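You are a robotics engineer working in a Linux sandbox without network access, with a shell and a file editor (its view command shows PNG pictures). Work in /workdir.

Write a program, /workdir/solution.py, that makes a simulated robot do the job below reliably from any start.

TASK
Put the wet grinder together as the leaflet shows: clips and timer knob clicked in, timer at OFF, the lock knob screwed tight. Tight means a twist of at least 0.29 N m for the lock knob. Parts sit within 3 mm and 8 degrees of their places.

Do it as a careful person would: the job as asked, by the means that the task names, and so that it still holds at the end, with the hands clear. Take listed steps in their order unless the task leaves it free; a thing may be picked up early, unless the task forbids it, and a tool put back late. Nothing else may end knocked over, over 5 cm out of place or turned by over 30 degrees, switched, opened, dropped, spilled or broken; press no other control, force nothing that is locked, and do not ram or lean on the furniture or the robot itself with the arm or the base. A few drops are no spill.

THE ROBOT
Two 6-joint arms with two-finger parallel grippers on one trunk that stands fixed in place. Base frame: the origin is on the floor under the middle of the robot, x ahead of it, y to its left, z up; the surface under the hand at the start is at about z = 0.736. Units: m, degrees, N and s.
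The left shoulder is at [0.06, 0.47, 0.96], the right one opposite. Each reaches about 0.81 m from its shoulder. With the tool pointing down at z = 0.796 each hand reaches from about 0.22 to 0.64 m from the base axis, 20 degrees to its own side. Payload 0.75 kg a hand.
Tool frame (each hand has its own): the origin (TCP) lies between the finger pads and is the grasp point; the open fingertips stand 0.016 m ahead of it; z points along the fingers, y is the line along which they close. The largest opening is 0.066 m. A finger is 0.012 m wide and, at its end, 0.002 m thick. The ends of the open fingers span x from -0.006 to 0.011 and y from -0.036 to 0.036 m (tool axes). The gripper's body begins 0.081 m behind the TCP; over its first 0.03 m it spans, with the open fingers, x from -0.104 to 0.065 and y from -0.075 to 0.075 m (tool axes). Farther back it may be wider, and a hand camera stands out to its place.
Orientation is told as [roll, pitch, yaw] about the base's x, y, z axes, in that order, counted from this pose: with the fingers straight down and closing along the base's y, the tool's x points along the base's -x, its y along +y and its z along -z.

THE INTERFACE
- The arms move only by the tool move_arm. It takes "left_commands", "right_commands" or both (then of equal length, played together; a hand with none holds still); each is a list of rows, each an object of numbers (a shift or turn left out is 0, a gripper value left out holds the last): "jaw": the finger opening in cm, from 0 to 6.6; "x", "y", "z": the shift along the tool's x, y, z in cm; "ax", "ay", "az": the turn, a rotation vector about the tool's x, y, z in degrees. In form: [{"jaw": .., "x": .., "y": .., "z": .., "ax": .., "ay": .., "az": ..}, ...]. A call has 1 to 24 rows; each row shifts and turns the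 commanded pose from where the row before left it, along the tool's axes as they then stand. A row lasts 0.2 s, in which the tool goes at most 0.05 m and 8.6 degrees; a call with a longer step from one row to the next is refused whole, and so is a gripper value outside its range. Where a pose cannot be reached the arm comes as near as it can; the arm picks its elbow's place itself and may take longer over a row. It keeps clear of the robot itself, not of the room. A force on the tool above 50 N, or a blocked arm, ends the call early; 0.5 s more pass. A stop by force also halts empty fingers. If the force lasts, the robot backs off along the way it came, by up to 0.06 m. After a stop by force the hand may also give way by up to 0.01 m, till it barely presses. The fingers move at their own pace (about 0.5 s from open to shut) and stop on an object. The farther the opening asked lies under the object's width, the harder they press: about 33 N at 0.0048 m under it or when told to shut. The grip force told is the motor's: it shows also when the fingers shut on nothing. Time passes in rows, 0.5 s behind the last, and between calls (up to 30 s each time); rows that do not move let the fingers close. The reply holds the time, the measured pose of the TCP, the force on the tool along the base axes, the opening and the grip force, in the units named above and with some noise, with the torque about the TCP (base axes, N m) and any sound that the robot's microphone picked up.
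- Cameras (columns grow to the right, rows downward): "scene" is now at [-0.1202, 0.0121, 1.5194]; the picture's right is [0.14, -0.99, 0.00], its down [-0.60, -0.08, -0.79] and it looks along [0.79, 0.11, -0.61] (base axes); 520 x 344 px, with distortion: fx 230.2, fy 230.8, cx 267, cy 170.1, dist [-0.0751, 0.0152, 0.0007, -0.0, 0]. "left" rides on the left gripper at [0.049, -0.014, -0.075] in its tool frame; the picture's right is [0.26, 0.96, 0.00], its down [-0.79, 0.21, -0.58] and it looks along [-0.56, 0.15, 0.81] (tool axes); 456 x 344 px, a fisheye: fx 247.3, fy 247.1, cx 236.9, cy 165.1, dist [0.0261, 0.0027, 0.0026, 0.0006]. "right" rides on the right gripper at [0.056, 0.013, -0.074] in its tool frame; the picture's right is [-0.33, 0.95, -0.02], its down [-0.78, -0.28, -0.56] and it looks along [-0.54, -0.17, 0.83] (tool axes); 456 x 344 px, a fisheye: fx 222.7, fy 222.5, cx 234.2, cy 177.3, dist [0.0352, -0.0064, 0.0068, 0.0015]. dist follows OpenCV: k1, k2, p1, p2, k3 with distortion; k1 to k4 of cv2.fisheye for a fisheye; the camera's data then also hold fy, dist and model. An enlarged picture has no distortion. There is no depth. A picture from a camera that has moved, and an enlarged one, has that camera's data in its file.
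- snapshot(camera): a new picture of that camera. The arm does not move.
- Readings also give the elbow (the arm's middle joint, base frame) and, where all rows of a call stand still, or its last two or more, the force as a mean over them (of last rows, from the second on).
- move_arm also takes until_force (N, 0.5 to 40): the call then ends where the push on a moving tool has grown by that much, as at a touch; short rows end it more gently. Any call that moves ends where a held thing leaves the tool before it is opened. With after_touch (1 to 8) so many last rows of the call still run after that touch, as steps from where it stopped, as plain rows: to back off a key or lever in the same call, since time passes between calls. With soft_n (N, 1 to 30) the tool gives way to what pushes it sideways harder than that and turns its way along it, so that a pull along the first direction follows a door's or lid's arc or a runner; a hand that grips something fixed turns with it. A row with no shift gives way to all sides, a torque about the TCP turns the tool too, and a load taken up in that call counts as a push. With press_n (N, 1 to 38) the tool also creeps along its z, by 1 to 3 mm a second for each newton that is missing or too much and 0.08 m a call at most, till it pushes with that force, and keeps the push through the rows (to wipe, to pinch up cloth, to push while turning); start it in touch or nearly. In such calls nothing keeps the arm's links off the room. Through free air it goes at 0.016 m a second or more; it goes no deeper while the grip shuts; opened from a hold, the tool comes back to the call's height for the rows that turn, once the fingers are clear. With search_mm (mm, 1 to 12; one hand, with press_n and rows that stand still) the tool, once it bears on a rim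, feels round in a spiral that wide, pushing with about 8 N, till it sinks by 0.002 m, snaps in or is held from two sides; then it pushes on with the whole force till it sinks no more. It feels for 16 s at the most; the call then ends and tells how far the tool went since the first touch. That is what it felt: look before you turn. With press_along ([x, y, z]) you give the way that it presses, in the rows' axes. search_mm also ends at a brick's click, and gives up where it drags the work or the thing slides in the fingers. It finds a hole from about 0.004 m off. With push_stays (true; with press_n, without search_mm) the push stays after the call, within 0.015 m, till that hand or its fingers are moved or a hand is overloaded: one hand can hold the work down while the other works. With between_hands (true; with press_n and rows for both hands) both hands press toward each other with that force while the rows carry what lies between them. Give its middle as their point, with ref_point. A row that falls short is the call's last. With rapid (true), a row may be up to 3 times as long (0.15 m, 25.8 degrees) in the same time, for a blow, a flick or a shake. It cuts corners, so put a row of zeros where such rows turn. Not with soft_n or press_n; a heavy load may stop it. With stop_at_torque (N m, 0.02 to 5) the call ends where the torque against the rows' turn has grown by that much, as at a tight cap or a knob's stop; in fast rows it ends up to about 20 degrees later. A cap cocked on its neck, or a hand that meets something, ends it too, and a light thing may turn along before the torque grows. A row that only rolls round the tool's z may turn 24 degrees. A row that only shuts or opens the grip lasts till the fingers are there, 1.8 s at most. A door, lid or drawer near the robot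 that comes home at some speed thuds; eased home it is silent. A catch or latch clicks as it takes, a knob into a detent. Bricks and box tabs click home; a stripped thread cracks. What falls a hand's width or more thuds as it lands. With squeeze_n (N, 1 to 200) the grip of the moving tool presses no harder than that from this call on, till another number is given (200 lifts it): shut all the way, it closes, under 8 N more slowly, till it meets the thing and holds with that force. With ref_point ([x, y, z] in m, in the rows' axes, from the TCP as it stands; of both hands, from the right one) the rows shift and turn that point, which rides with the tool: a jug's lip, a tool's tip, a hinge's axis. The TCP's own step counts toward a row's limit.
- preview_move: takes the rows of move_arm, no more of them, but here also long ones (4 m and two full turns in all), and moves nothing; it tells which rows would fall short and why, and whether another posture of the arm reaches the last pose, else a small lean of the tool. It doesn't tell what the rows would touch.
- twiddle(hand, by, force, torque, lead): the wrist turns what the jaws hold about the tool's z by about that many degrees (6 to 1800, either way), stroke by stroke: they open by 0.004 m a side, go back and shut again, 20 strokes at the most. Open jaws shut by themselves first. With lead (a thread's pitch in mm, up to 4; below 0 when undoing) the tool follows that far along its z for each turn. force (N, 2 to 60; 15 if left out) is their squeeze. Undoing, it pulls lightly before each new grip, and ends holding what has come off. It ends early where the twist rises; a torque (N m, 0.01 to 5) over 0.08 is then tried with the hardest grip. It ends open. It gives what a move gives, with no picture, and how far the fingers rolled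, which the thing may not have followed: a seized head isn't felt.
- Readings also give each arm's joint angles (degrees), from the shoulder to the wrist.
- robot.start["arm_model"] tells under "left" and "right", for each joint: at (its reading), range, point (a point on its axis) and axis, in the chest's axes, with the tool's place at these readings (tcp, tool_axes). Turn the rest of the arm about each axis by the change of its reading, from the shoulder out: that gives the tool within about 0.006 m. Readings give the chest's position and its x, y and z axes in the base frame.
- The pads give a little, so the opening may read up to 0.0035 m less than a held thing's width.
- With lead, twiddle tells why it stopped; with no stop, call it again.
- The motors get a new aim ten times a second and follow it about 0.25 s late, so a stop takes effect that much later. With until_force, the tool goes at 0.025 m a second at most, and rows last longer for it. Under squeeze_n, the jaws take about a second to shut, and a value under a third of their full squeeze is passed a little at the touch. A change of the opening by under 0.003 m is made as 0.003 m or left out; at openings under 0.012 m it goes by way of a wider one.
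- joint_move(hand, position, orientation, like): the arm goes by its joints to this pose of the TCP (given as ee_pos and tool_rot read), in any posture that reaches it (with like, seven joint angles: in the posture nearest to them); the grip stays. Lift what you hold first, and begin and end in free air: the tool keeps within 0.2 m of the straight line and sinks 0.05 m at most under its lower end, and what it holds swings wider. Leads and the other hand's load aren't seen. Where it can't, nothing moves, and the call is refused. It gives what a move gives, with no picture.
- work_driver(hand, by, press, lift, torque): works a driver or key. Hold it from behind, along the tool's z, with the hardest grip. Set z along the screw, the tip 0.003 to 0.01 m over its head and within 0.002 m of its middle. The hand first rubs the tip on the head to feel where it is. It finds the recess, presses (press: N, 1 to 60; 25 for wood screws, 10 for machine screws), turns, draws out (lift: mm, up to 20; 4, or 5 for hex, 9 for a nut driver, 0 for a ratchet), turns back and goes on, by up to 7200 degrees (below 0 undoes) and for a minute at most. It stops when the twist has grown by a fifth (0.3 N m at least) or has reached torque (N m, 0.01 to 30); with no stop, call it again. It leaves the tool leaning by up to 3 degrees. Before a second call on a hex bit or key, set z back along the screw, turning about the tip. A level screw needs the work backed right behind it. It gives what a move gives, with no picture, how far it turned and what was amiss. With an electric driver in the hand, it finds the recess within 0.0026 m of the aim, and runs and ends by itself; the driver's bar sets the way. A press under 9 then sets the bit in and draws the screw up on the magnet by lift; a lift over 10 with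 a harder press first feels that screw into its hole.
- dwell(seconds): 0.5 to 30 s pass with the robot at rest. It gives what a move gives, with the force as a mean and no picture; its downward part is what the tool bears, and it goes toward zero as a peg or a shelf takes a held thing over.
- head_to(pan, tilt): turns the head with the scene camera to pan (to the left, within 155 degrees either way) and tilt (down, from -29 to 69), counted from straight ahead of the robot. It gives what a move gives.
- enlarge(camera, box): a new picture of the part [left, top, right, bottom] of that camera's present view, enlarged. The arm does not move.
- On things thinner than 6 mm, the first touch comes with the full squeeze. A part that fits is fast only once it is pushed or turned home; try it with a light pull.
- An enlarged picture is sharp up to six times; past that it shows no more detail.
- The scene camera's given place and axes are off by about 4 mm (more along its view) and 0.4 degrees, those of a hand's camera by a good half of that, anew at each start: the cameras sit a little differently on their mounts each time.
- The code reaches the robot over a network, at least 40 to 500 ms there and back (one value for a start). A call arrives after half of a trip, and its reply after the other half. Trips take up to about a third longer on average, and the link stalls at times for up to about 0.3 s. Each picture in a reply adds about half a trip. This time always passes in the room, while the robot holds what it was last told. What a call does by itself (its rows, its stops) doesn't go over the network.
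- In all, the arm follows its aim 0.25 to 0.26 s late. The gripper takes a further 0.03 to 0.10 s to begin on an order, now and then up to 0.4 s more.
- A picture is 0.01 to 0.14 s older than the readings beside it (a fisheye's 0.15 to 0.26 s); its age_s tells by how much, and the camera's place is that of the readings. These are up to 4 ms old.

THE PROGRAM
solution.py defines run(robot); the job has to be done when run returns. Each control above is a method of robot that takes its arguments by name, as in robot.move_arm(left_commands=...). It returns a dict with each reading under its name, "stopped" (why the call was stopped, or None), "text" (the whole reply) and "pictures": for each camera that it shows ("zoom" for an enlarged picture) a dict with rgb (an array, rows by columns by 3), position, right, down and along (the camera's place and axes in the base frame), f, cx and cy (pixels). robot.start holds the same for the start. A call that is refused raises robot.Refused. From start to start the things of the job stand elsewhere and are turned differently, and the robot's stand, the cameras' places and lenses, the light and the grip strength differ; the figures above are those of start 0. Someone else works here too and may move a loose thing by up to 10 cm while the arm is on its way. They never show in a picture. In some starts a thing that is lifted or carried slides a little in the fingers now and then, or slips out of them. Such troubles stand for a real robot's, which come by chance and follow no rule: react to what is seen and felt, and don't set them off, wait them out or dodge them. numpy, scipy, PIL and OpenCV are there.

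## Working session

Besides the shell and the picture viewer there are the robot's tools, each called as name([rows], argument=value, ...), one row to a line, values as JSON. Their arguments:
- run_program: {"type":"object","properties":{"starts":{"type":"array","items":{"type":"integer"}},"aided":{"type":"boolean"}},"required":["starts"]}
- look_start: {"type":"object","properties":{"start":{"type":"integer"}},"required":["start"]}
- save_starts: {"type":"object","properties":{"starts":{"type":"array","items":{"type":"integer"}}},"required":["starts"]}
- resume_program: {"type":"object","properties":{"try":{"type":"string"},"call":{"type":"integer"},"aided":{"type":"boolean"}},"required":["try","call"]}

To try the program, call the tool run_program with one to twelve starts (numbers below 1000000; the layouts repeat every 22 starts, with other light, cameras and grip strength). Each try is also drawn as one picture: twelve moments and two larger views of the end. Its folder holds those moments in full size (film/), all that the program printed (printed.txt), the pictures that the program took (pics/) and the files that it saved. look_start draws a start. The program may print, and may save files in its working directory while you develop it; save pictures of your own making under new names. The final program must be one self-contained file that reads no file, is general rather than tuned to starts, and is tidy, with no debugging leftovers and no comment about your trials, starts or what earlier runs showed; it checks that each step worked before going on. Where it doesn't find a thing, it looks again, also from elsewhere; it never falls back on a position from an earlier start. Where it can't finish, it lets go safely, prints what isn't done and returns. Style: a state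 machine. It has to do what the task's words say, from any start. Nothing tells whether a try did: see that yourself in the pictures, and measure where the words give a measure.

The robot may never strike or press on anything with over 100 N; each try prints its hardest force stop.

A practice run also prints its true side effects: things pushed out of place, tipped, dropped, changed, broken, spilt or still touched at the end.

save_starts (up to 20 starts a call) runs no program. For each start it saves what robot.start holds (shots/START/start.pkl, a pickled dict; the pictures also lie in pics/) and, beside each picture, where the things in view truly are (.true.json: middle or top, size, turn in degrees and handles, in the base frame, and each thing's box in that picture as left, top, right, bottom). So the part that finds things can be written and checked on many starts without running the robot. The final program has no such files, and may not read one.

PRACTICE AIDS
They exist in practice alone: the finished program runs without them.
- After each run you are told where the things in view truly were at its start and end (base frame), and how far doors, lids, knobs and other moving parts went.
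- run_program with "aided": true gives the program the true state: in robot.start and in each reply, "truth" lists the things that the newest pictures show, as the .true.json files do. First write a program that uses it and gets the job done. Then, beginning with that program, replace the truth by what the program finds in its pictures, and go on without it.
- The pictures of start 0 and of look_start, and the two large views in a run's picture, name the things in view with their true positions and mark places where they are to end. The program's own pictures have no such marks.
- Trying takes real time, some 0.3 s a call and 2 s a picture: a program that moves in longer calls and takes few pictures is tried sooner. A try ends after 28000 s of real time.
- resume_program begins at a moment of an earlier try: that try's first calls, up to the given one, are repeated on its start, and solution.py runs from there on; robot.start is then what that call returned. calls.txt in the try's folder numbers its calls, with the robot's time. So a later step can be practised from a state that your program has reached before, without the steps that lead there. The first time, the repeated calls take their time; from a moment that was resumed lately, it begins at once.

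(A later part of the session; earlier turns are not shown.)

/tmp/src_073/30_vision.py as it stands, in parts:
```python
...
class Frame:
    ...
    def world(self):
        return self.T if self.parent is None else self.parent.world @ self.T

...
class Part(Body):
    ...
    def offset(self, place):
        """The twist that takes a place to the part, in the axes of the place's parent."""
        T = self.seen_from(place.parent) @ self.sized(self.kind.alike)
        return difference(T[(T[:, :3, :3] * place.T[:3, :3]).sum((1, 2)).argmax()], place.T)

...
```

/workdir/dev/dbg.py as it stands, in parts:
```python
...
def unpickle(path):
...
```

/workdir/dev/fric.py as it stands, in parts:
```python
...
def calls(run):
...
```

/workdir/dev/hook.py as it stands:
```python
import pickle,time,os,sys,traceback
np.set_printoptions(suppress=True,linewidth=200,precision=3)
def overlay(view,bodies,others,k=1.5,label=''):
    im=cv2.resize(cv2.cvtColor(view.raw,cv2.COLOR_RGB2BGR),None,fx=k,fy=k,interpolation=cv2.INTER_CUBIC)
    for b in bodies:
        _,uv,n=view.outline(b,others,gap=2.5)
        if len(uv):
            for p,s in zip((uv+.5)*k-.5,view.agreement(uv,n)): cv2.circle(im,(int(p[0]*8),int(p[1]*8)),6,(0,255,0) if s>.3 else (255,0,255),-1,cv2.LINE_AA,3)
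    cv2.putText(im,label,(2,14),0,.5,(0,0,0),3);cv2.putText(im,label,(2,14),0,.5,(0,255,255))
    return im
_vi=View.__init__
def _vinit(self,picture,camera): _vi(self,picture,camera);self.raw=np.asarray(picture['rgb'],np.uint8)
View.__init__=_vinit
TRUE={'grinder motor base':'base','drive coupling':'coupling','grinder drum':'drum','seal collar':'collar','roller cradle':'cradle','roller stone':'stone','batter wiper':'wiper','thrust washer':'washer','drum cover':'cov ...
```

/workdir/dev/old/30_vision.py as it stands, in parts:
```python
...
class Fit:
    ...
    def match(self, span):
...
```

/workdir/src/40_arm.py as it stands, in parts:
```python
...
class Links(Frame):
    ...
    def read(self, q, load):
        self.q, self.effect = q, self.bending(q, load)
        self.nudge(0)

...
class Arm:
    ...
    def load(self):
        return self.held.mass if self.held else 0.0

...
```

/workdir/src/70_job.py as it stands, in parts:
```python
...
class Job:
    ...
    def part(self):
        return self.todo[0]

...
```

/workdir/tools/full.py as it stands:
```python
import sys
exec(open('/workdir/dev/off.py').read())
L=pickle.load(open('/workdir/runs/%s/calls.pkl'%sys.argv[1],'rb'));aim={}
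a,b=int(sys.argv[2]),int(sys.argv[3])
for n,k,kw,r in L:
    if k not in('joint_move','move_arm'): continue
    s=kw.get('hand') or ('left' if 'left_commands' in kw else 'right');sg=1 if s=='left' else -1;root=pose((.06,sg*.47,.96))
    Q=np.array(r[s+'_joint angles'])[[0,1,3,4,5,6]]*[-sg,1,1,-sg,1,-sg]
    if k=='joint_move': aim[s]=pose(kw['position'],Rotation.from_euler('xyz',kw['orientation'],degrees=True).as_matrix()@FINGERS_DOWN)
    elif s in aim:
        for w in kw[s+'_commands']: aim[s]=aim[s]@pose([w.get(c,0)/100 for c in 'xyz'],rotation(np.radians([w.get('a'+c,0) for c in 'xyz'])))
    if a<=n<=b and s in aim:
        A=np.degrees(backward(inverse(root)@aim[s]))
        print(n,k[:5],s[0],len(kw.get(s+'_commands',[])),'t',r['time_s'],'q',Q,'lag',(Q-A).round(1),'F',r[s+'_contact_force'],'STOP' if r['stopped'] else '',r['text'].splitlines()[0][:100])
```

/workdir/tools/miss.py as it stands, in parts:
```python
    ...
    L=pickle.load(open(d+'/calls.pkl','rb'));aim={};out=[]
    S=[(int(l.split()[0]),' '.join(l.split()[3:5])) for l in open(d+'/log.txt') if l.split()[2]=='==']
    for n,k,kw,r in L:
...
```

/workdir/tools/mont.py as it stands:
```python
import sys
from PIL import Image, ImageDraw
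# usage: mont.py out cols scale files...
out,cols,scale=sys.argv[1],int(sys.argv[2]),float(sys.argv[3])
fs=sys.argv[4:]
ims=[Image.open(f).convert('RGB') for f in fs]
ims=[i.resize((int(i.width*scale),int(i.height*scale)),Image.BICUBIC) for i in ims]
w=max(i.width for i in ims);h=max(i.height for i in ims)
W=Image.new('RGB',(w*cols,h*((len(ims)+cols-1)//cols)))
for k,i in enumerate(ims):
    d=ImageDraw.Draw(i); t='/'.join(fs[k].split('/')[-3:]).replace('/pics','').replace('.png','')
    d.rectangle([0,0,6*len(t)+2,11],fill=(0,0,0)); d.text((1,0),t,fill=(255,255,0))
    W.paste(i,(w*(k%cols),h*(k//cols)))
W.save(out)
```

View /tmp/m.jpg

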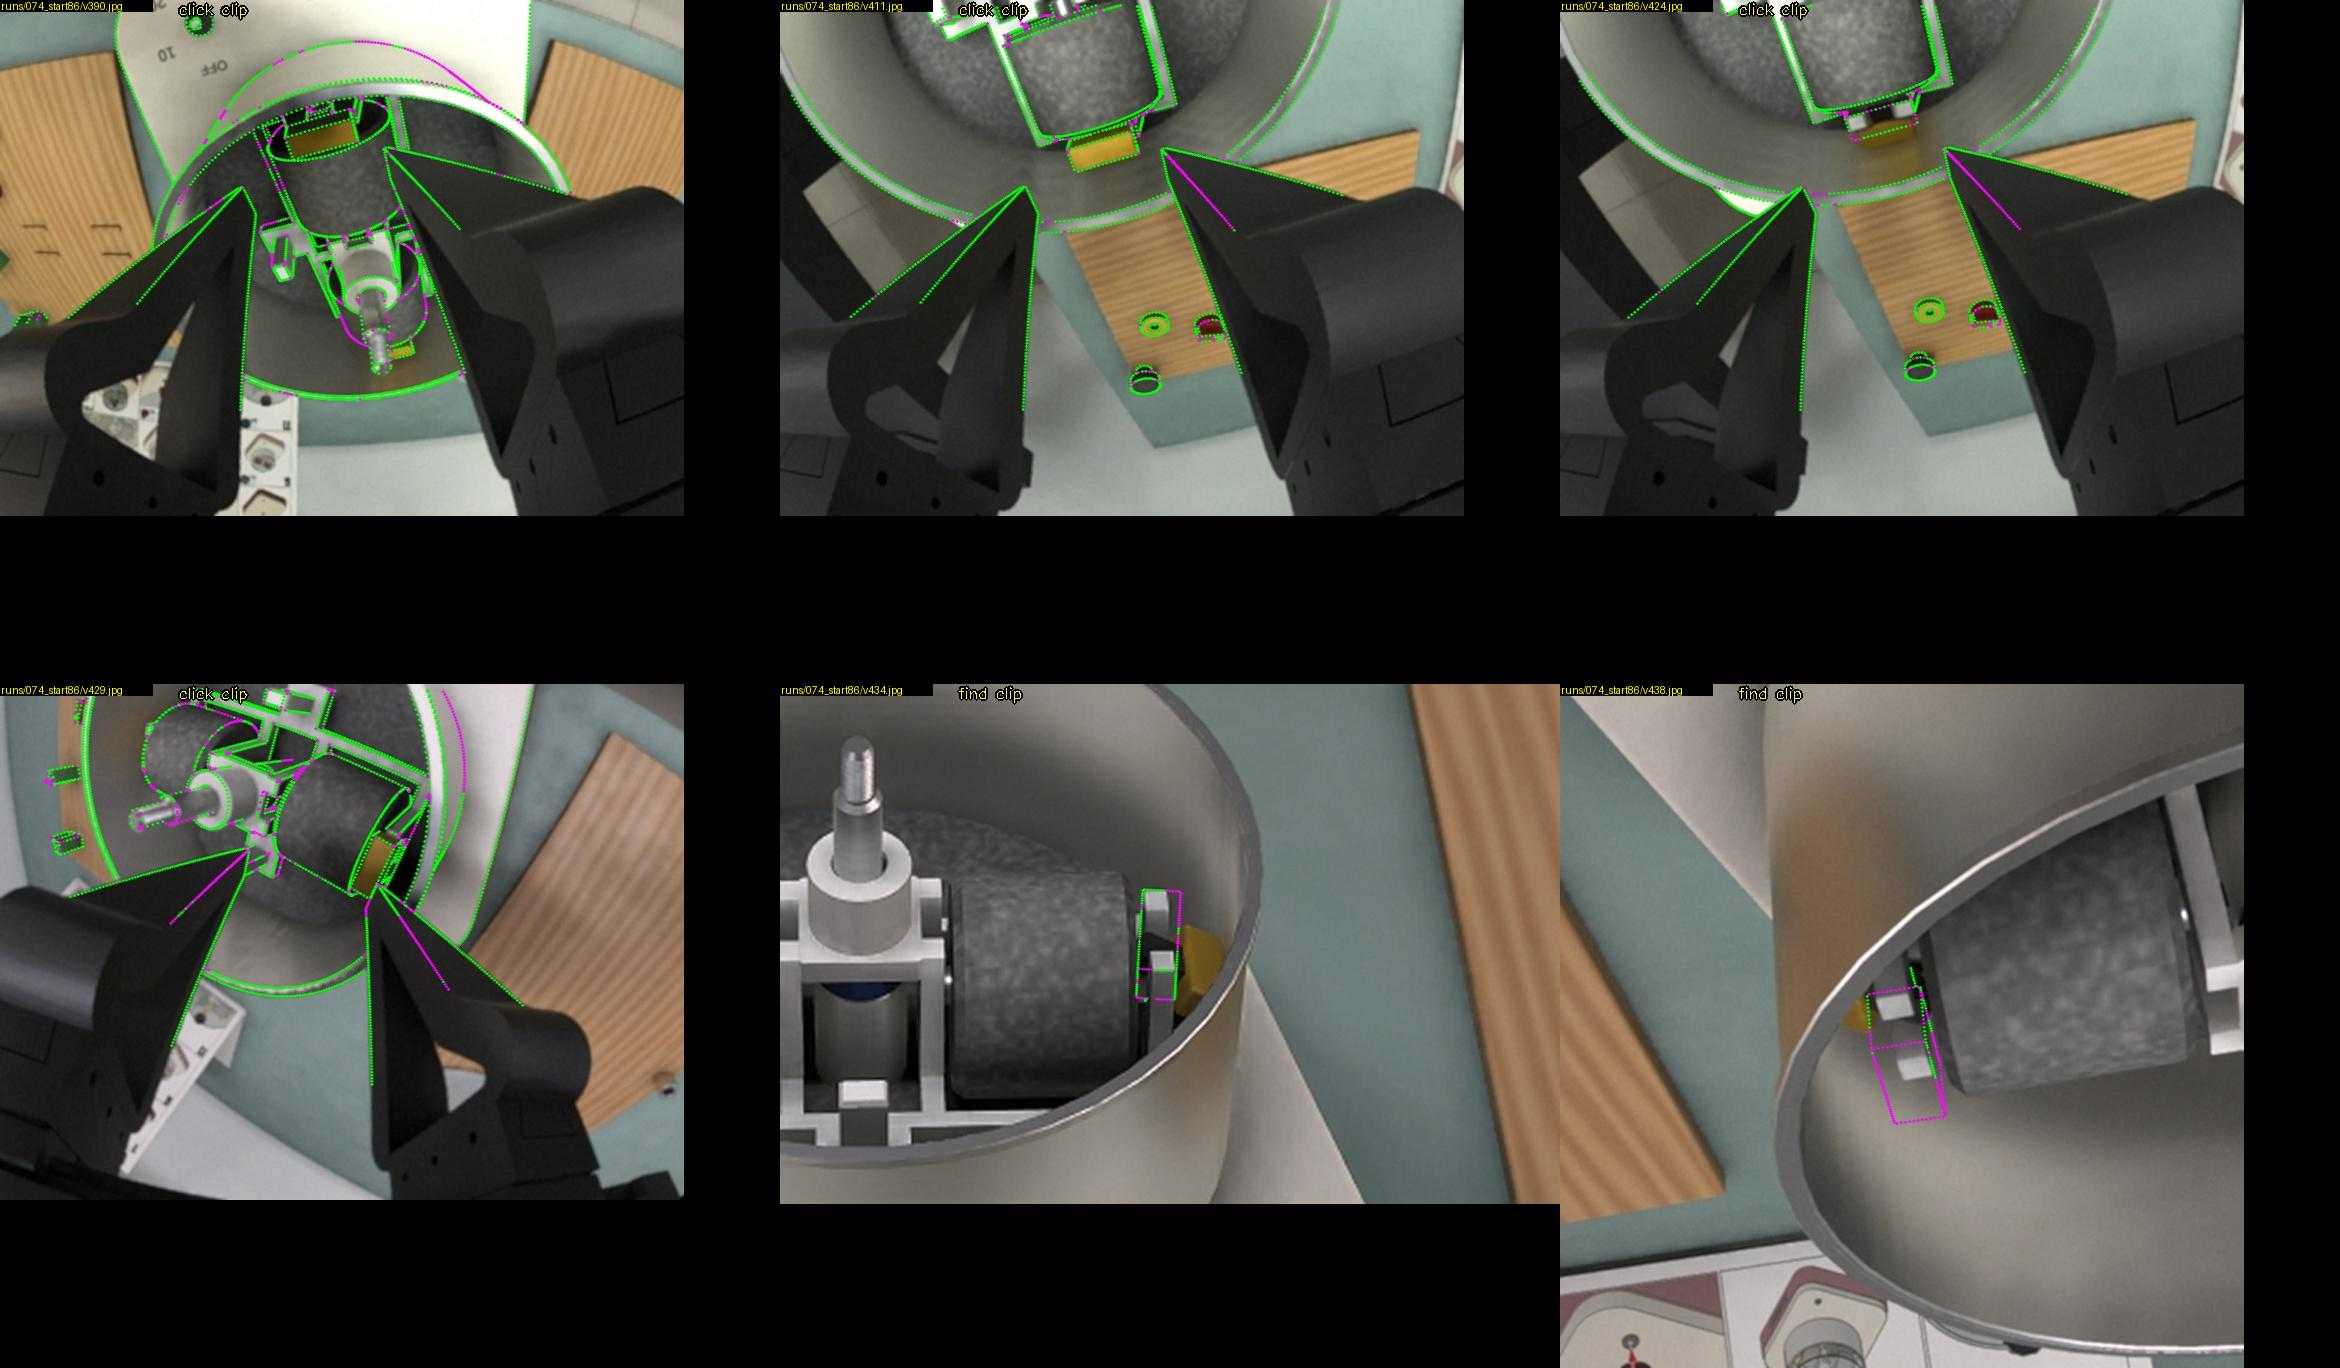

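```bash
cd /workdir && cat dev/off.py; cat > /tmp/pr.py <<'EOF'
exec(open('/workdir/dev/off.py').read())
import glob, re, os, sys
for run in sorted(glob.glob('/workdir/runs/0[5-7][0-9]_start*')):
    if int(os.path.basename(run)[:3]) < 56 or not os.path.exists(run+'/log.txt'): continue
    lines = open(run+'/log.txt').read().split('\n')
    cur=None; seq=[]
    for l in lines:
        m = re.match(r'(\d+) \d+s == (\w+) (\w+)', l)
        if m:
            cur = (int(m.group(1)), m.group(2), m.group(3)); seq=[]
        m = re.match(r'\d+ \d+s press (\d+) (\[.*?\]) (\[.*?\])', l)
        if m and cur[1]=='click' and cur[2]=='clip':
            seq.append((int(m.group(1)), np.array(eval(m.group(2))), np.array(eval(m.group(3)))))
        m = re.match(r'\d+ \d+s clicked (\w+) (\w+) (\[.*?\])', l)
        if m and seq:
            try:
                J = unpickle(f'{run}/ck_{cur[0]:03d}_click_clip.pkl')
                J = J[0] if isinstance(J, tuple) else J
                J = J['job'] if isinstance(J, dict) else J
                R = J.part.seat.world[:3,:3]
                off = J.part.offset(J.part.seat)[0]*1000
                print(os.path.basename(run), cur[0], 'H' if J.scene.helper else '-', m.group(1)[0], m.group(2)[0], 'x0 %.1f'%off, 'x1 %.1f'%eval(m.group(3))[0], 'out', ' '.join('%d:%.1f'%(f, mi@R[:,0]) for f,mi,F in seq), '| along %.1f'%(seq[-1][1]@R[:,1]), 'Fout %.0f'%(seq[-1][2]@R[:,0]))
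            except Exception as e:
                print(run, cur, repr(e)[:100])
EOF
python /tmp/pr.py
```

```text
import glob
for f in sorted(glob.glob('/workdir/src/*.py'))+['/workdir/dev/hook.py','/workdir/dev/dbg.py']: exec(compile(open(f).read(),f,'exec'))
def note(*w): print(*w)
def ck(run,n): return unpickle(sorted(glob.glob('/workdir/runs/%s/ck_%s*'%(run,n)))[-1])
import json
from PIL import Image
def fview(f,camera):
    d=json.load(open(f[:-3]+'json'));d['rgb']=np.array(Image.open(f).convert('RGB'));return View(d,camera)
def jview(d,n,camera):
    w=pickle.load(open(d+'/w%03d.pkl'%n,'rb'));L=w['lens']
    im=cv2.resize(cv2.imread(d+'/v%03d.jpg'%n)[...,::-1],None,fx=1/1.5,fy=1/1.5,interpolation=cv2.INTER_AREA)
    return View(dict(rgb=im,f=L['focus'][0],fy=L['focus'][1],cx=L['centre'][0]+.5,cy=L['centre'][1]+.5,model=L['lens'],dist=L['dist']),camera)
056_start12 273 - T T x0 0.4 x1 1.3 out 14:0.4 | along 0.1 Fout -7
056_start13 224 - T T x0 0.1 x1 0.1 out 14:2.0 | along -0.7 Fout -15
056_start13 272 - T T x0 0.7 x1 0.8 out 14:0.7 | along -0.1 Fout -11
056_start14 236 - T T x0 0.2 x1 0.8 out 14:-1.8 | along -1.0 Fout -13
056_start14 273 - T T x0 0.4 x1 -0.8 out 14:-0.6 | along 1.2 Fout -1
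056_start16 242 - T T x0 0.2 x1 0.2 out 14:-0.1 21:0.5 | along -0.7 Fout -9
056_start16 319 - F T x0 0.2 x1 -2.2 out 14:-1.3 21:-1.4 27:-1.5 32:-1.2 | along -0.8 Fout -20
056_start16 344 H T T x0 -1.8 x1 -2.0 out 14:-1.3 21:-0.0 27:-0.0 32:0.1 | along -1.3 Fout -17
057_start17 329 - F T x0 -0.6 x1 0.0 out 14:-0.4 21:-0.4 27:-0.3 32:-0.5 | along -2.8 Fout -18
057_start17 353 H T T x0 -0.1 x1 0.2 out 14:0.5 | along 0.0 Fout -6
057_start17 414 - T T x0 0.7 x1 -0.2 out 14:-0.0 | along 0.2 Fout -10
057_start18 342 - F T x0 0.1 x1 0.3 out 14:-3.5 21:-2.4 27:-3.6 32:-2.4 | along 2.0 Fout -23
057_start18 370 H T T x0 0.2 x1 0.6 out 14:0.4 21:0.4 27:0.7 | along 0.8 Fout -11
057_start18 418 - F T x0 0.5 x1 -0.1 out 14:-2.7 21:-2.7 27:-2.5 32:-1.2 | along 1.8 Fout -29
057_start18 443 H T T x0 -0.1 x1 -0.1 out 14:-0.3 21:-0.0 | along -0.2 Fout -2
057_start19 214 - T T x0 0.2 x1 -0.9 out 14:1.9 | along -1.4 Fout -0
057_start20 275 - T T x0 -1.4 x1 -2.3 out 14:-0.1 | along -0.6 Fout -20
057_start21 206 - T T x0 -0.7 x1 0.9 out 14:1.2 | along 3.1 Fout 5
057_start21 251 - T T x0 1.7 x1 -0.3 out 14:1.5 | along 0.0 Fout 1
060_start46 221 - T T x0 0.8 x1 -0.5 out 14:1.1 | along 1.5 Fout 10
060_start46 257 - T T x0 0.8 x1 -0.1 out 14:0.7 | along 0.0 Fout -17
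060_start47 300 - T T x0 0.5 x1 -1.0 out 14:0.7 | along -1.1 Fout -5
060_start59 262 - T T x0 -0.5 x1 1.2 out 14:1.9 | along 0.6 Fout -8
060_start64 260 - T T x0 -1.1 x1 -1.0 out 14:0.2 21:0.9 27:1.8 32:2.1 | along 1.0 Fout -36
060_start64 331 - T T x0 0.6 x1 -0.3 out 14:-2.0 21:-2.2 | along 0.5 Fout 5
065_start66 251 - T T x0 0.4 x1 -0.2 out 14:1.5 | along -1.4 Fout -11
065_start67 239 - T T x0 -0.1 x1 -1.3 out 14:0.9 | along -0.9 Fout -15
065_start67 296 - F T x0 -0.3 x1 0.3 out 14:-1.0 21:-1.1 27:-1.2 32:-0.8 | along 2.3 Fout -21
065_start67 321 H T T x0 0.3 x1 0.4 out 14:-0.1 21:0.6 | along 1.0 Fout -6
065_start70 239 - T T x0 0.5 x1 1.3 out 14:-0.2 | along -0.3 Fout -1
065_start70 280 - T T x0 0.1 x1 1.1 out 14:-0.5 21:-1.5 27:-2.1 | along -0.4 Fout -20
065_start72 221 - T T x0 1.7 x1 1.2 out 14:0.5 21:0.3 27:0.4 | along 0.6 Fout 4
065_start72 270 - F T x0 -0.8 x1 0.2 out 14:1.3 21:2.1 27:2.5 32:2.9 | along -2.8 Fout -24
065_start72 289 H T T x0 0.8 x1 1.9 out 14:-0.2 21:-0.4 27:-0.0 32:0.3 37:0.3 | along 0.0 Fout 5
065_start73 251 - T T x0 -1.0 x1 -0.6 out 14:0.3 | along 0.3 Fout 8
071_start75 194 - T T x0 1.4 x1 1.8 out 14:1.4 | along -0.1 Fout -3
071_start75 231 - T T x0 0.6 x1 -0.2 out 14:0.2 21:-0.7 | along 0.0 Fout -0
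071_start76 207 - T T x0 1.0 x1 -0.6 out 14:0.8 | along 0.1 Fout 1
071_start76 257 - T T x0 0.9 x1 1.6 out 14:-0.1 | along -1.0 Fout 6
071_start77 258 - T T x0 -0.4 x1 -1.1 out 14:-1.2 | along -1.5 Fout 21
071_start78 210 - T T x0 -0.2 x1 -0.4 out 14:-0.1 21:-0.1 | along 0.1 Fout -13
071_start78 262 - T T x0 -1.3 x1 -0.5 out 14:-0.1 21:-0.2 27:-0.6 | along -3.1 Fout -10
071_start79 216 - F T x0 0.2 x1 0.4 out 14:-0.4 21:-0.5 27:-0.5 32:-0.7 | along 3.9 Fout -6
071_start79 239 H T T x0 -0.1 x1 0.0 out 14:1.3 | along -1.3 Fout -16
071_start79 308 - F T x0 -0.6 x1 -0.3 out 14:0.6 21:0.7 27:0.9 32:1.2 | along -2.0 Fout -7
071_start79 334 H T T x0 -0.6 x1 -0.1 out 14:0.4 21:1.0 27:0.5 32:1.1 | along -2.7 Fout -14
071_start80 250 - T T x0 0.6 x1 -0.1 out 14:-0.5 | along -1.1 Fout -22
073_start82 247 - T T x0 -0.3 x1 0.4 out 14:-1.7 | along -0.5 Fout -2
073_start83 260 - T T x0 0.7 x1 -0.6 out 14:0.2 | along 0.6 Fout -15
073_start83 313 - T T x0 0.7 x1 -1.1 out 14:0.8 | along -0.0 Fout -10
073_start87 210 - T T x0 -0.1 x1 -0.0 out 14:0.7 | along 0.2 Fout 3
073_start87 255 - T T x0 0.4 x1 0.1 out 14:-1.4 | along -0.1 Fout 2
073_start95 340 - T T x0 -0.4 x1 0.3 out 14:1.5 | along 0.5 Fout -9
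074_start107 350 - T T x0 1.3 x1 -0.2 out 14:-2.0 | along 0.4 Fout -4
074_start84 247 - T T x0 0.8 x1 0.6 out 14:1.5 | along 0.5 Fout -20
074_start84 287 - T T x0 -1.8 x1 0.1 out 14:0.7 | along -0.7 Fout -12
074_start85 263 - T T x0 0.1 x1 0.5 out 14:-0.1 | along 1.1 Fout 6
074_start86 305 - F T x0 0.0 x1 1.6 out 14:-2.3 21:-2.4 27:-1.8 32:-1.0 | along 0.2 Fout -31
074_start86 332 H T T x0 1.6 x1 1.2 out 14:1.4 21:1.8 | along 0.1 Fout -12
074_start86 379 - F T x0 0.9 x1 0.6 out 14:-0.2 21:-0.2 27:0.0 32:1.0 | along 2.2 Fout -28
074_start86 409 H F F x0 0.5 x1 1.0 out 14:-0.5 21:0.2 27:1.0 32:2.4 37:8.5 | along -5.2 Fout -20
074_start98 231 - F T x0 0.3 x1 1.1 out 14:1.0 21:1.1 27:1.2 32:1.3 | along -2.6 Fout -10
074_start98 252 H T T x0 0.4 x1 -0.7 out 14:0.4 21:0.7 27:1.1 32:1.4 37:1.3 42:1.2 46:1.3 | along -6.3 Fout 2
074_start98 329 - T T x0 0.1 x1 0.1 out 14:-1.9 21:-2.1 27:-2.7 32:-2.5 | along 8.4 Fout 2
```

```bash
cd /workdir && awk '/tick_off cradle/{f=1} f' runs/074_start107/log.txt | cut -c1-170 | head -150
```

```text
144 264s == tick_off cradle cpu 43 mem 485
144 264s == choose stone cpu 43 mem 485
144 264s plan stone right 1.8 16.0 False 0.0
144 264s == pick stone cpu 53 mem 485
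147 282s   look 4 ston:0.15/358 
147 282s   look 4 ston:0.21/351 
147 282s TROUBLE the stone is not where it was
147 282s == recover stone cpu 54 mem 485
151 289s   look 3 base:0.79/173 crad:0.62/440 
151 289s == choose stone cpu 55 mem 485
151 289s == find stone cpu 55 mem 485
152 289s   look 3 base:0.79/173 crad:0.62/439 
154 289s == choose stone cpu 57 mem 485
154 289s plan stone right 2.1 16.0 False 0.0
154 289s == pick stone cpu 67 mem 485
156 306s   look 7 base:0.78/22 ston:0.67/339 
158 309s at grip [0.879, -0.389, 0.634]
159 310s width 56.8 57.3
160 312s == carry stone cpu 67 mem 485
163 327s == align stone cpu 68 mem 485
164 327s   look 8 base:0.96/104 crad:0.59/228 ston:0.55/644 wipe:0.30/37 time:0.39/44 
164 327s align [0.0, 0.4, -51.8, -1.7, 1.3, 0.4] [0.279, -0.018, 0.196, -0.038, 0.295, -0.327]
166 330s   look 5 base:0.59/133 crad:0.56/457 ston:0.48/639 wipe:0.17/14 
166 330s align [0.6, 0.5, -1.3, 2.5, 3.1, 0.7] [-0.8, 0.1, 0.5, -0.0, -5.8, 0.8]
167 334s == insert stone cpu 70 mem 485
168 336s insert 0 [0.3, -0.4, -4.3] [0.5, 0.7, 2.3]
169 338s insert 0 [-0.5, -0.6, -2.6] [15.6, 21.4, -5.4]
169 338s == release stone cpu 70 mem 485
173 342s   look 6 base:0.64/147 crad:0.63/1165 ston:0.43/335 wipe:0.36/32 
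173 342s   look 6 base:0.64/146 crad:0.64/1128 ston:0.44/327 wipe:0.36/32 
173 342s seated stone True [2.4, -0.5, -0.0, -0.0, 0.3, -0.1]
173 342s == choose stone cpu 71 mem 485
173 342s == tick_off stone cpu 71 mem 485
173 342s == choose stone cpu 71 mem 485
173 342s plan stone right 3.2 16.0 False 45.0
173 342s == turn_cradle stone cpu 77 mem 485
173 342s stroke right 45.0 45.0 0.406
175 354s   look 8 base:0.33/72 crad:0.72/1077 ston:0.78/76 
176 356s at grip [-0.559, -0.124, -0.299]
177 358s width 24.1 25.9
181 362s   look 6 base:0.26/71 crad:0.75/1090 
181 362s turned 47.6
181 362s == choose stone cpu 78 mem 485
181 362s plan stone right 1.6 16.0 False 0.0
181 362s == pick stone cpu 83 mem 485
184 376s   look 7 ston:0.65/361 wash:0.30/13 
186 380s at grip [0.1, -0.5, 1.3]
187 381s width 56.3 57.3
188 382s == carry stone cpu 84 mem 485
189 385s TROUBLE the right arm was stopped: stopped in row 5 (right hand): the held thing left the tool; the commanded pose is now the measured one
189 385s == recover stone cpu 84 mem 485
189 385s TROUBLE the stone has slipped out of the fingers
189 385s == recover stone cpu 84 mem 485
194 392s   look 4 base:0.78/174 crad:0.59/333 
194 392s == choose stone cpu 85 mem 485
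194 392s == find stone cpu 85 mem 485
195 392s   look 4 base:0.78/174 crad:0.60/333 
200 401s   look 9 base:0.81/58 clip:-0.02/58 clip:-0.13/58 
207 412s   look 6 base:0.71/113 crad:0.66/809 
215 434s   look 7 base:0.74/205 crad:0.66/899 
220 434s == choose stone cpu 114 mem 485
220 434s plan stone left 54.4 34.0 True 0.0
220 434s == pick stone cpu 123 mem 485
222 465s TROUBLE the left hand has not got to its goal
222 465s == recover stone cpu 123 mem 485
227 472s   look 4 base:0.77/162 crad:0.19/332 ston:0.26/84 
227 472s == choose stone cpu 124 mem 485
227 472s plan stone left 42.3 38.7 False 30.0
227 472s == turn_cradle stone cpu 133 mem 485
227 472s stroke right 30.0 30.0 0.64
229 486s   look 7 base:0.25/71 crad:0.73/1256 ston:0.02/51 clip:0.04/20 
231 489s at grip [0.688, 0.659, 0.041]
232 490s width 24.9 25.9
236 495s   look 7 base:0.38/85 crad:0.70/1244 ston:-0.03/18 
236 495s turned 68.2
236 495s == choose stone cpu 135 mem 485
236 495s plan stone left 39.1 38.7 False 0.0
236 495s == pick stone cpu 143 mem 485
240 512s   look 4 base:0.57/193 crad:0.29/45 ston:0.22/261 
240 512s   look 4 base:0.75/217 crad:0.36/44 ston:0.20/280 
240 512s TROUBLE the stone is not where it was
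240 512s == recover stone cpu 144 mem 485
244 520s   look 4 base:0.78/175 crad:0.68/386 
244 520s == choose stone cpu 145 mem 485
244 520s == find stone cpu 145 mem 485
245 520s   look 4 base:0.77/174 crad:0.67/386 
251 529s   look 8 base:0.94/33 clip:0.01/57 clip:-0.03/61 
260 539s   look 5 base:0.78/188 crad:0.56/294 ston:0.37/49 
267 550s   look 8 base:0.70/168 crad:0.44/300 ston:0.37/90 wipe:0.38/34 
275 562s   look 5 base:0.71/199 crad:0.68/1015 
281 576s   look 2  
288 584s   look 5 base:0.71/47 wipe:0.35/30 
295 596s   look 9 base:0.73/121 crad:0.67/768 clip:-0.01/37 clip:-0.06/39 
300 596s == choose stone cpu 186 mem 485
300 596s == tick_off stone cpu 186 mem 485
300 596s == choose clip cpu 186 mem 485
300 596s plan clip right 7.3 10.1 True 0.0
300 596s == pick clip cpu 200 mem 485
302 625s   look 5 clip:0.00/110 clip:-0.02/121 
302 625s   look 5 clip:0.01/96 clip:-0.02/121 
302 625s TROUBLE the clip is not where it was
302 625s == recover clip cpu 201 mem 485
306 631s   look 5 base:0.79/173 crad:0.70/316 ston:0.30/92 
306 631s == choose clip cpu 202 mem 485
306 631s == find clip cpu 202 mem 485
307 631s   look 5 base:0.78/173 crad:0.70/316 ston:0.29/93 
309 631s == choose clip cpu 204 mem 485
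309 631s plan clip right 9.2 39.9 True 0.0
309 631s == pick clip cpu 221 mem 485
311 655s   look 2 clip:0.73/91 clip:-0.06/87 
314 659s at grip [1.5, -0.5, 0.7]
315 660s width 24.6 25.6
316 661s == carry clip cpu 221 mem 485
316 661s == set_aside clip cpu 221 mem 485
318 664s   look 3 base:0.84/154 clip:0.75/96 
319 664s   look 3 base:0.61/223 clip:0.78/193 
324 670s   look 3 base:0.85/110 clip:0.75/113 
324 670s == choose clip cpu 222 mem 485
324 670s plan clip right 1.5 70.3 False 0.0
324 670s == pick clip cpu 223 mem 485
327 680s   look 3 base:0.82/134 clip:0.78/86 
330 684s at grip [0.352, -0.323, -0.496]
331 685s width 24.6 25.6
332 686s == carry clip cpu 223 mem 485
334 695s == align clip cpu 224 mem 485
335 695s   look 6 base:0.69/266 crad:0.59/445 ston:0.20/125 clip:0.58/72 
336 695s   look 6 base:0.88/43 crad:0.56/747 clip:0.60/149 
336 695s align [-0.3, 1.7, -31.9, 0.1, 0.4, 0.3] [0.411, -0.177, -0.253, -0.051, -0.664, 0.131]
338 698s   look 6 base:0.73/181 crad:0.62/599 ston:0.28/86 clip:0.59/73 
339 698s   look 4 crad:0.64/397 clip:0.62/148 
339 698s align [0.8, 0.2, -0.7, 1.4, 4.2, -0.2] [0.1, -0.2, -0.4, -0.1, -5.1, -0.1]
342 703s == insert clip cpu 226 mem 485
343 704s insert 0 [-1.1, -0.7, -1.0] [-9.6, -12.3, 7.7]
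344 706s snug 1 1.7 [1.6, -0.7, -0.8] [-14.1, -13.1, 0.4]
344 706s == release clip cpu 226 mem 485
345 706s   look 6 base:0.92/168 crad:0.44/421 clip:0.65/71 
346 706s   look 4 crad:0.06/100 clip:0.63/149 
350 711s   look 6 base:0.74/212 crad:0.56/408 ston:0.25/228 ston:0.14/155 clip:0.75/86 
350 711s seated clip True [1.3, 0.0, 0.2, -0.3, 0.6, -1.1]
350 711s == choose clip cpu 228 mem 485
350 711s == click clip cpu 228 mem 485
352 717s SOUND ['heard: snap']
353 718s press 14 [1.8, -1.0, -2.1] [5.7, 5.5, 12.6]
356 720s   look 7 base:0.69/230 crad:0.56/437 ston:0.16/164 clip:0.67/92 wipe:0.40/51 
356 720s clicked True True [-0.2, 0.7, 1.0, 0.3, 1.1, -0.0]
356 720s == tick_off clip cpu 229 mem 485
356 720s == choose clip cpu 229 mem 485
356 720s plan clip right 6.9 39.8 True 0.0
356 720s == pick clip cpu 235 mem 485
358 732s   look 3 clip:0.02/113 
```

```bash
cd /workdir && python tools/full.py 074_start107 184 196 | cut -c1-330; python - <<'EOF'
import pickle
C=pickle.load(open('/workdir/runs/074_start107/calls.pkl','rb'))
print(type(C), len(C))
for i in range(186,196):
    c=C[i]
    s=str(c)
    import re
    print(i, re.findall(r'heard[^\\]*',s))
EOF
ls runs/074_start107/v1[89]*.jpg runs/074_start107/v2[0-2]*.jpg; cd runs/074_start107; python ../../tools/mont.py /tmp/m.jpg 3 0.9 v184.jpg v194.jpg v200.jpg v207.jpg v215.jpg v227.jpg v240.jpg v244.jpg v251.jpg; ls pics | head -100 | tr '\n' ' '
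```

```text
185 move_ r 3 t 378.1 q [ 20.8  27.2 100.3  -8.8  37.9 109.4] lag [-0.5  0.  -0.3  0.5  0.8 -0.5] F [3.1, -0.3, 6.7]  time_s: 378.1
186 move_ r 4 t 379.5 q [ 21.   31.3 101.3 -10.2  32.8 110.8] lag [-0.3 -0.  -0.2  0.1  0.7 -0.3] F [2.1, -0.5, 5.8]  time_s: 379.5
187 move_ r 1 t 381.1 q [ 21.1  31.3 101.5 -10.6  32.4 111.6] lag [-0.2 -0.   0.  -0.3  0.3  0.5] F [5.7, 2.0, 6.9]  time_s: 381.1
188 move_ r 4 t 382.5 q [ 21.   31.4  91.2  -7.   51.1 107.3] lag [ 0.   1.9  0.8  0.1 -0.2  0. ] F [-7.9, -2.6, -6.5]  time_s: 382.5
189 move_ r 24 t 385.2 q [ 21.1  31.5  73.6  -5.4  78.1 104.6] lag [ -7.6   3.4  19.7  -1.3 -20.   58.5] F [2.9, 0.4, 1.4] STOP time_s: 385.2
190 move_ r 1 t 386.2 q [ 21.1  31.5  73.6  -5.4  78.1 104.6] lag [ -7.6   3.4  19.7  -1.3 -20.   58.5] F [2.7, 0.5, 0.9]  time_s: 386.2
191 joint r 0 t 387.1 q [ 21.1  31.5  73.6  -5.4  78.2 104.6] lag [-0.1  1.4  0.3  0.1  0.1 -0.1] F [-9.2, -4.6, -4.6]  time_s: 387.1
192 move_ r 15 t 390.8 q [  9.8 -31.3 115.3  -1.1  96.4   8.1] lag [-0.   1.1  0.1 -0.1 -0.5 -0.1] F [11.3, 3.8, 4.0]  time_s: 390.8
193 joint r 0 t 391.6 q [  9.7 -31.3 115.3  -1.1  96.6   7.9] lag [-0.1  0.   0.2  0.2 -0.1 -0.5] F [0.1, 1.3, 1.1]  time_s: 391.6
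<class 'list'> 483
186 []
187 []
188 []
189 []
190 []
191 []
192 []
193 []
194 []
195 []
runs/074_start107/v181.jpg
runs/074_start107/v184.jpg
runs/074_start107/v194.jpg
runs/074_start107/v195.jpg
runs/074_start107/v200.jpg
runs/074_start107/v207.jpg
runs/074_start107/v215.jpg
runs/074_start107/v227.jpg
runs/074_start107/v229.jpg
000_left.json 000_left.png 000_right.json 000_right.png 000_scene.json 000_scene.png 005_scene.json 005_scene.png 006_zoom.json 006_zoom.png 007_zoom.json 007_zoom.png 008_zoom.json 008_zoom.png 009_zoom.json 009_zoom.png 010_zoom.json 010_zoom.png 011_zoom.json 011_zoom.png 013_zoom.json 013_zoom.png 014_zoom.json 014_zoom.png 015_zoom.json 015_zoom.png 019_left.json 019_left.png 021_left.json 021_left.png 024_left.json 024_left.png 026_left.json 026_left.png 032_right.json 032_right.png 035_right.json 035_right.png 037_right.json 037_right.png 040_right.json 040_right.png 043_right.json 043_right.png 045_right.json 045_right.png 052_right.json 052_right.png 056_right.json 056_right.png 060_right.json 060_right.png 065_right.json 065_right.png 068_right.json 068_right.png 072_right.json 072_right.png 075_right.json 075_right.png 082_right.json 082_right.png 092_right.json 092_right.png 097_left.json 097_left.png 100_left.json 100_left.png 115_zoom.json 115_zoom.png 116_left.json 116_left.png 117_zoom.json 117_zoom.png 129_left.json 129_left.png 134_zoom.json 134_zoom.png 135_zoom.json 135_zoom.png 136_zoom.json 136_zoom.png 137_zoom.json 137_zoom.png 140_right.json 140_right.png 145_right.json 145_right.png 155_right.json 155_right.png 159_right.json 159_right.png 165_right.json 165_right.png 175_right.json 175_right.png 179_right.json 179_right.png 183_zoom.json 183_zoom.png 
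```

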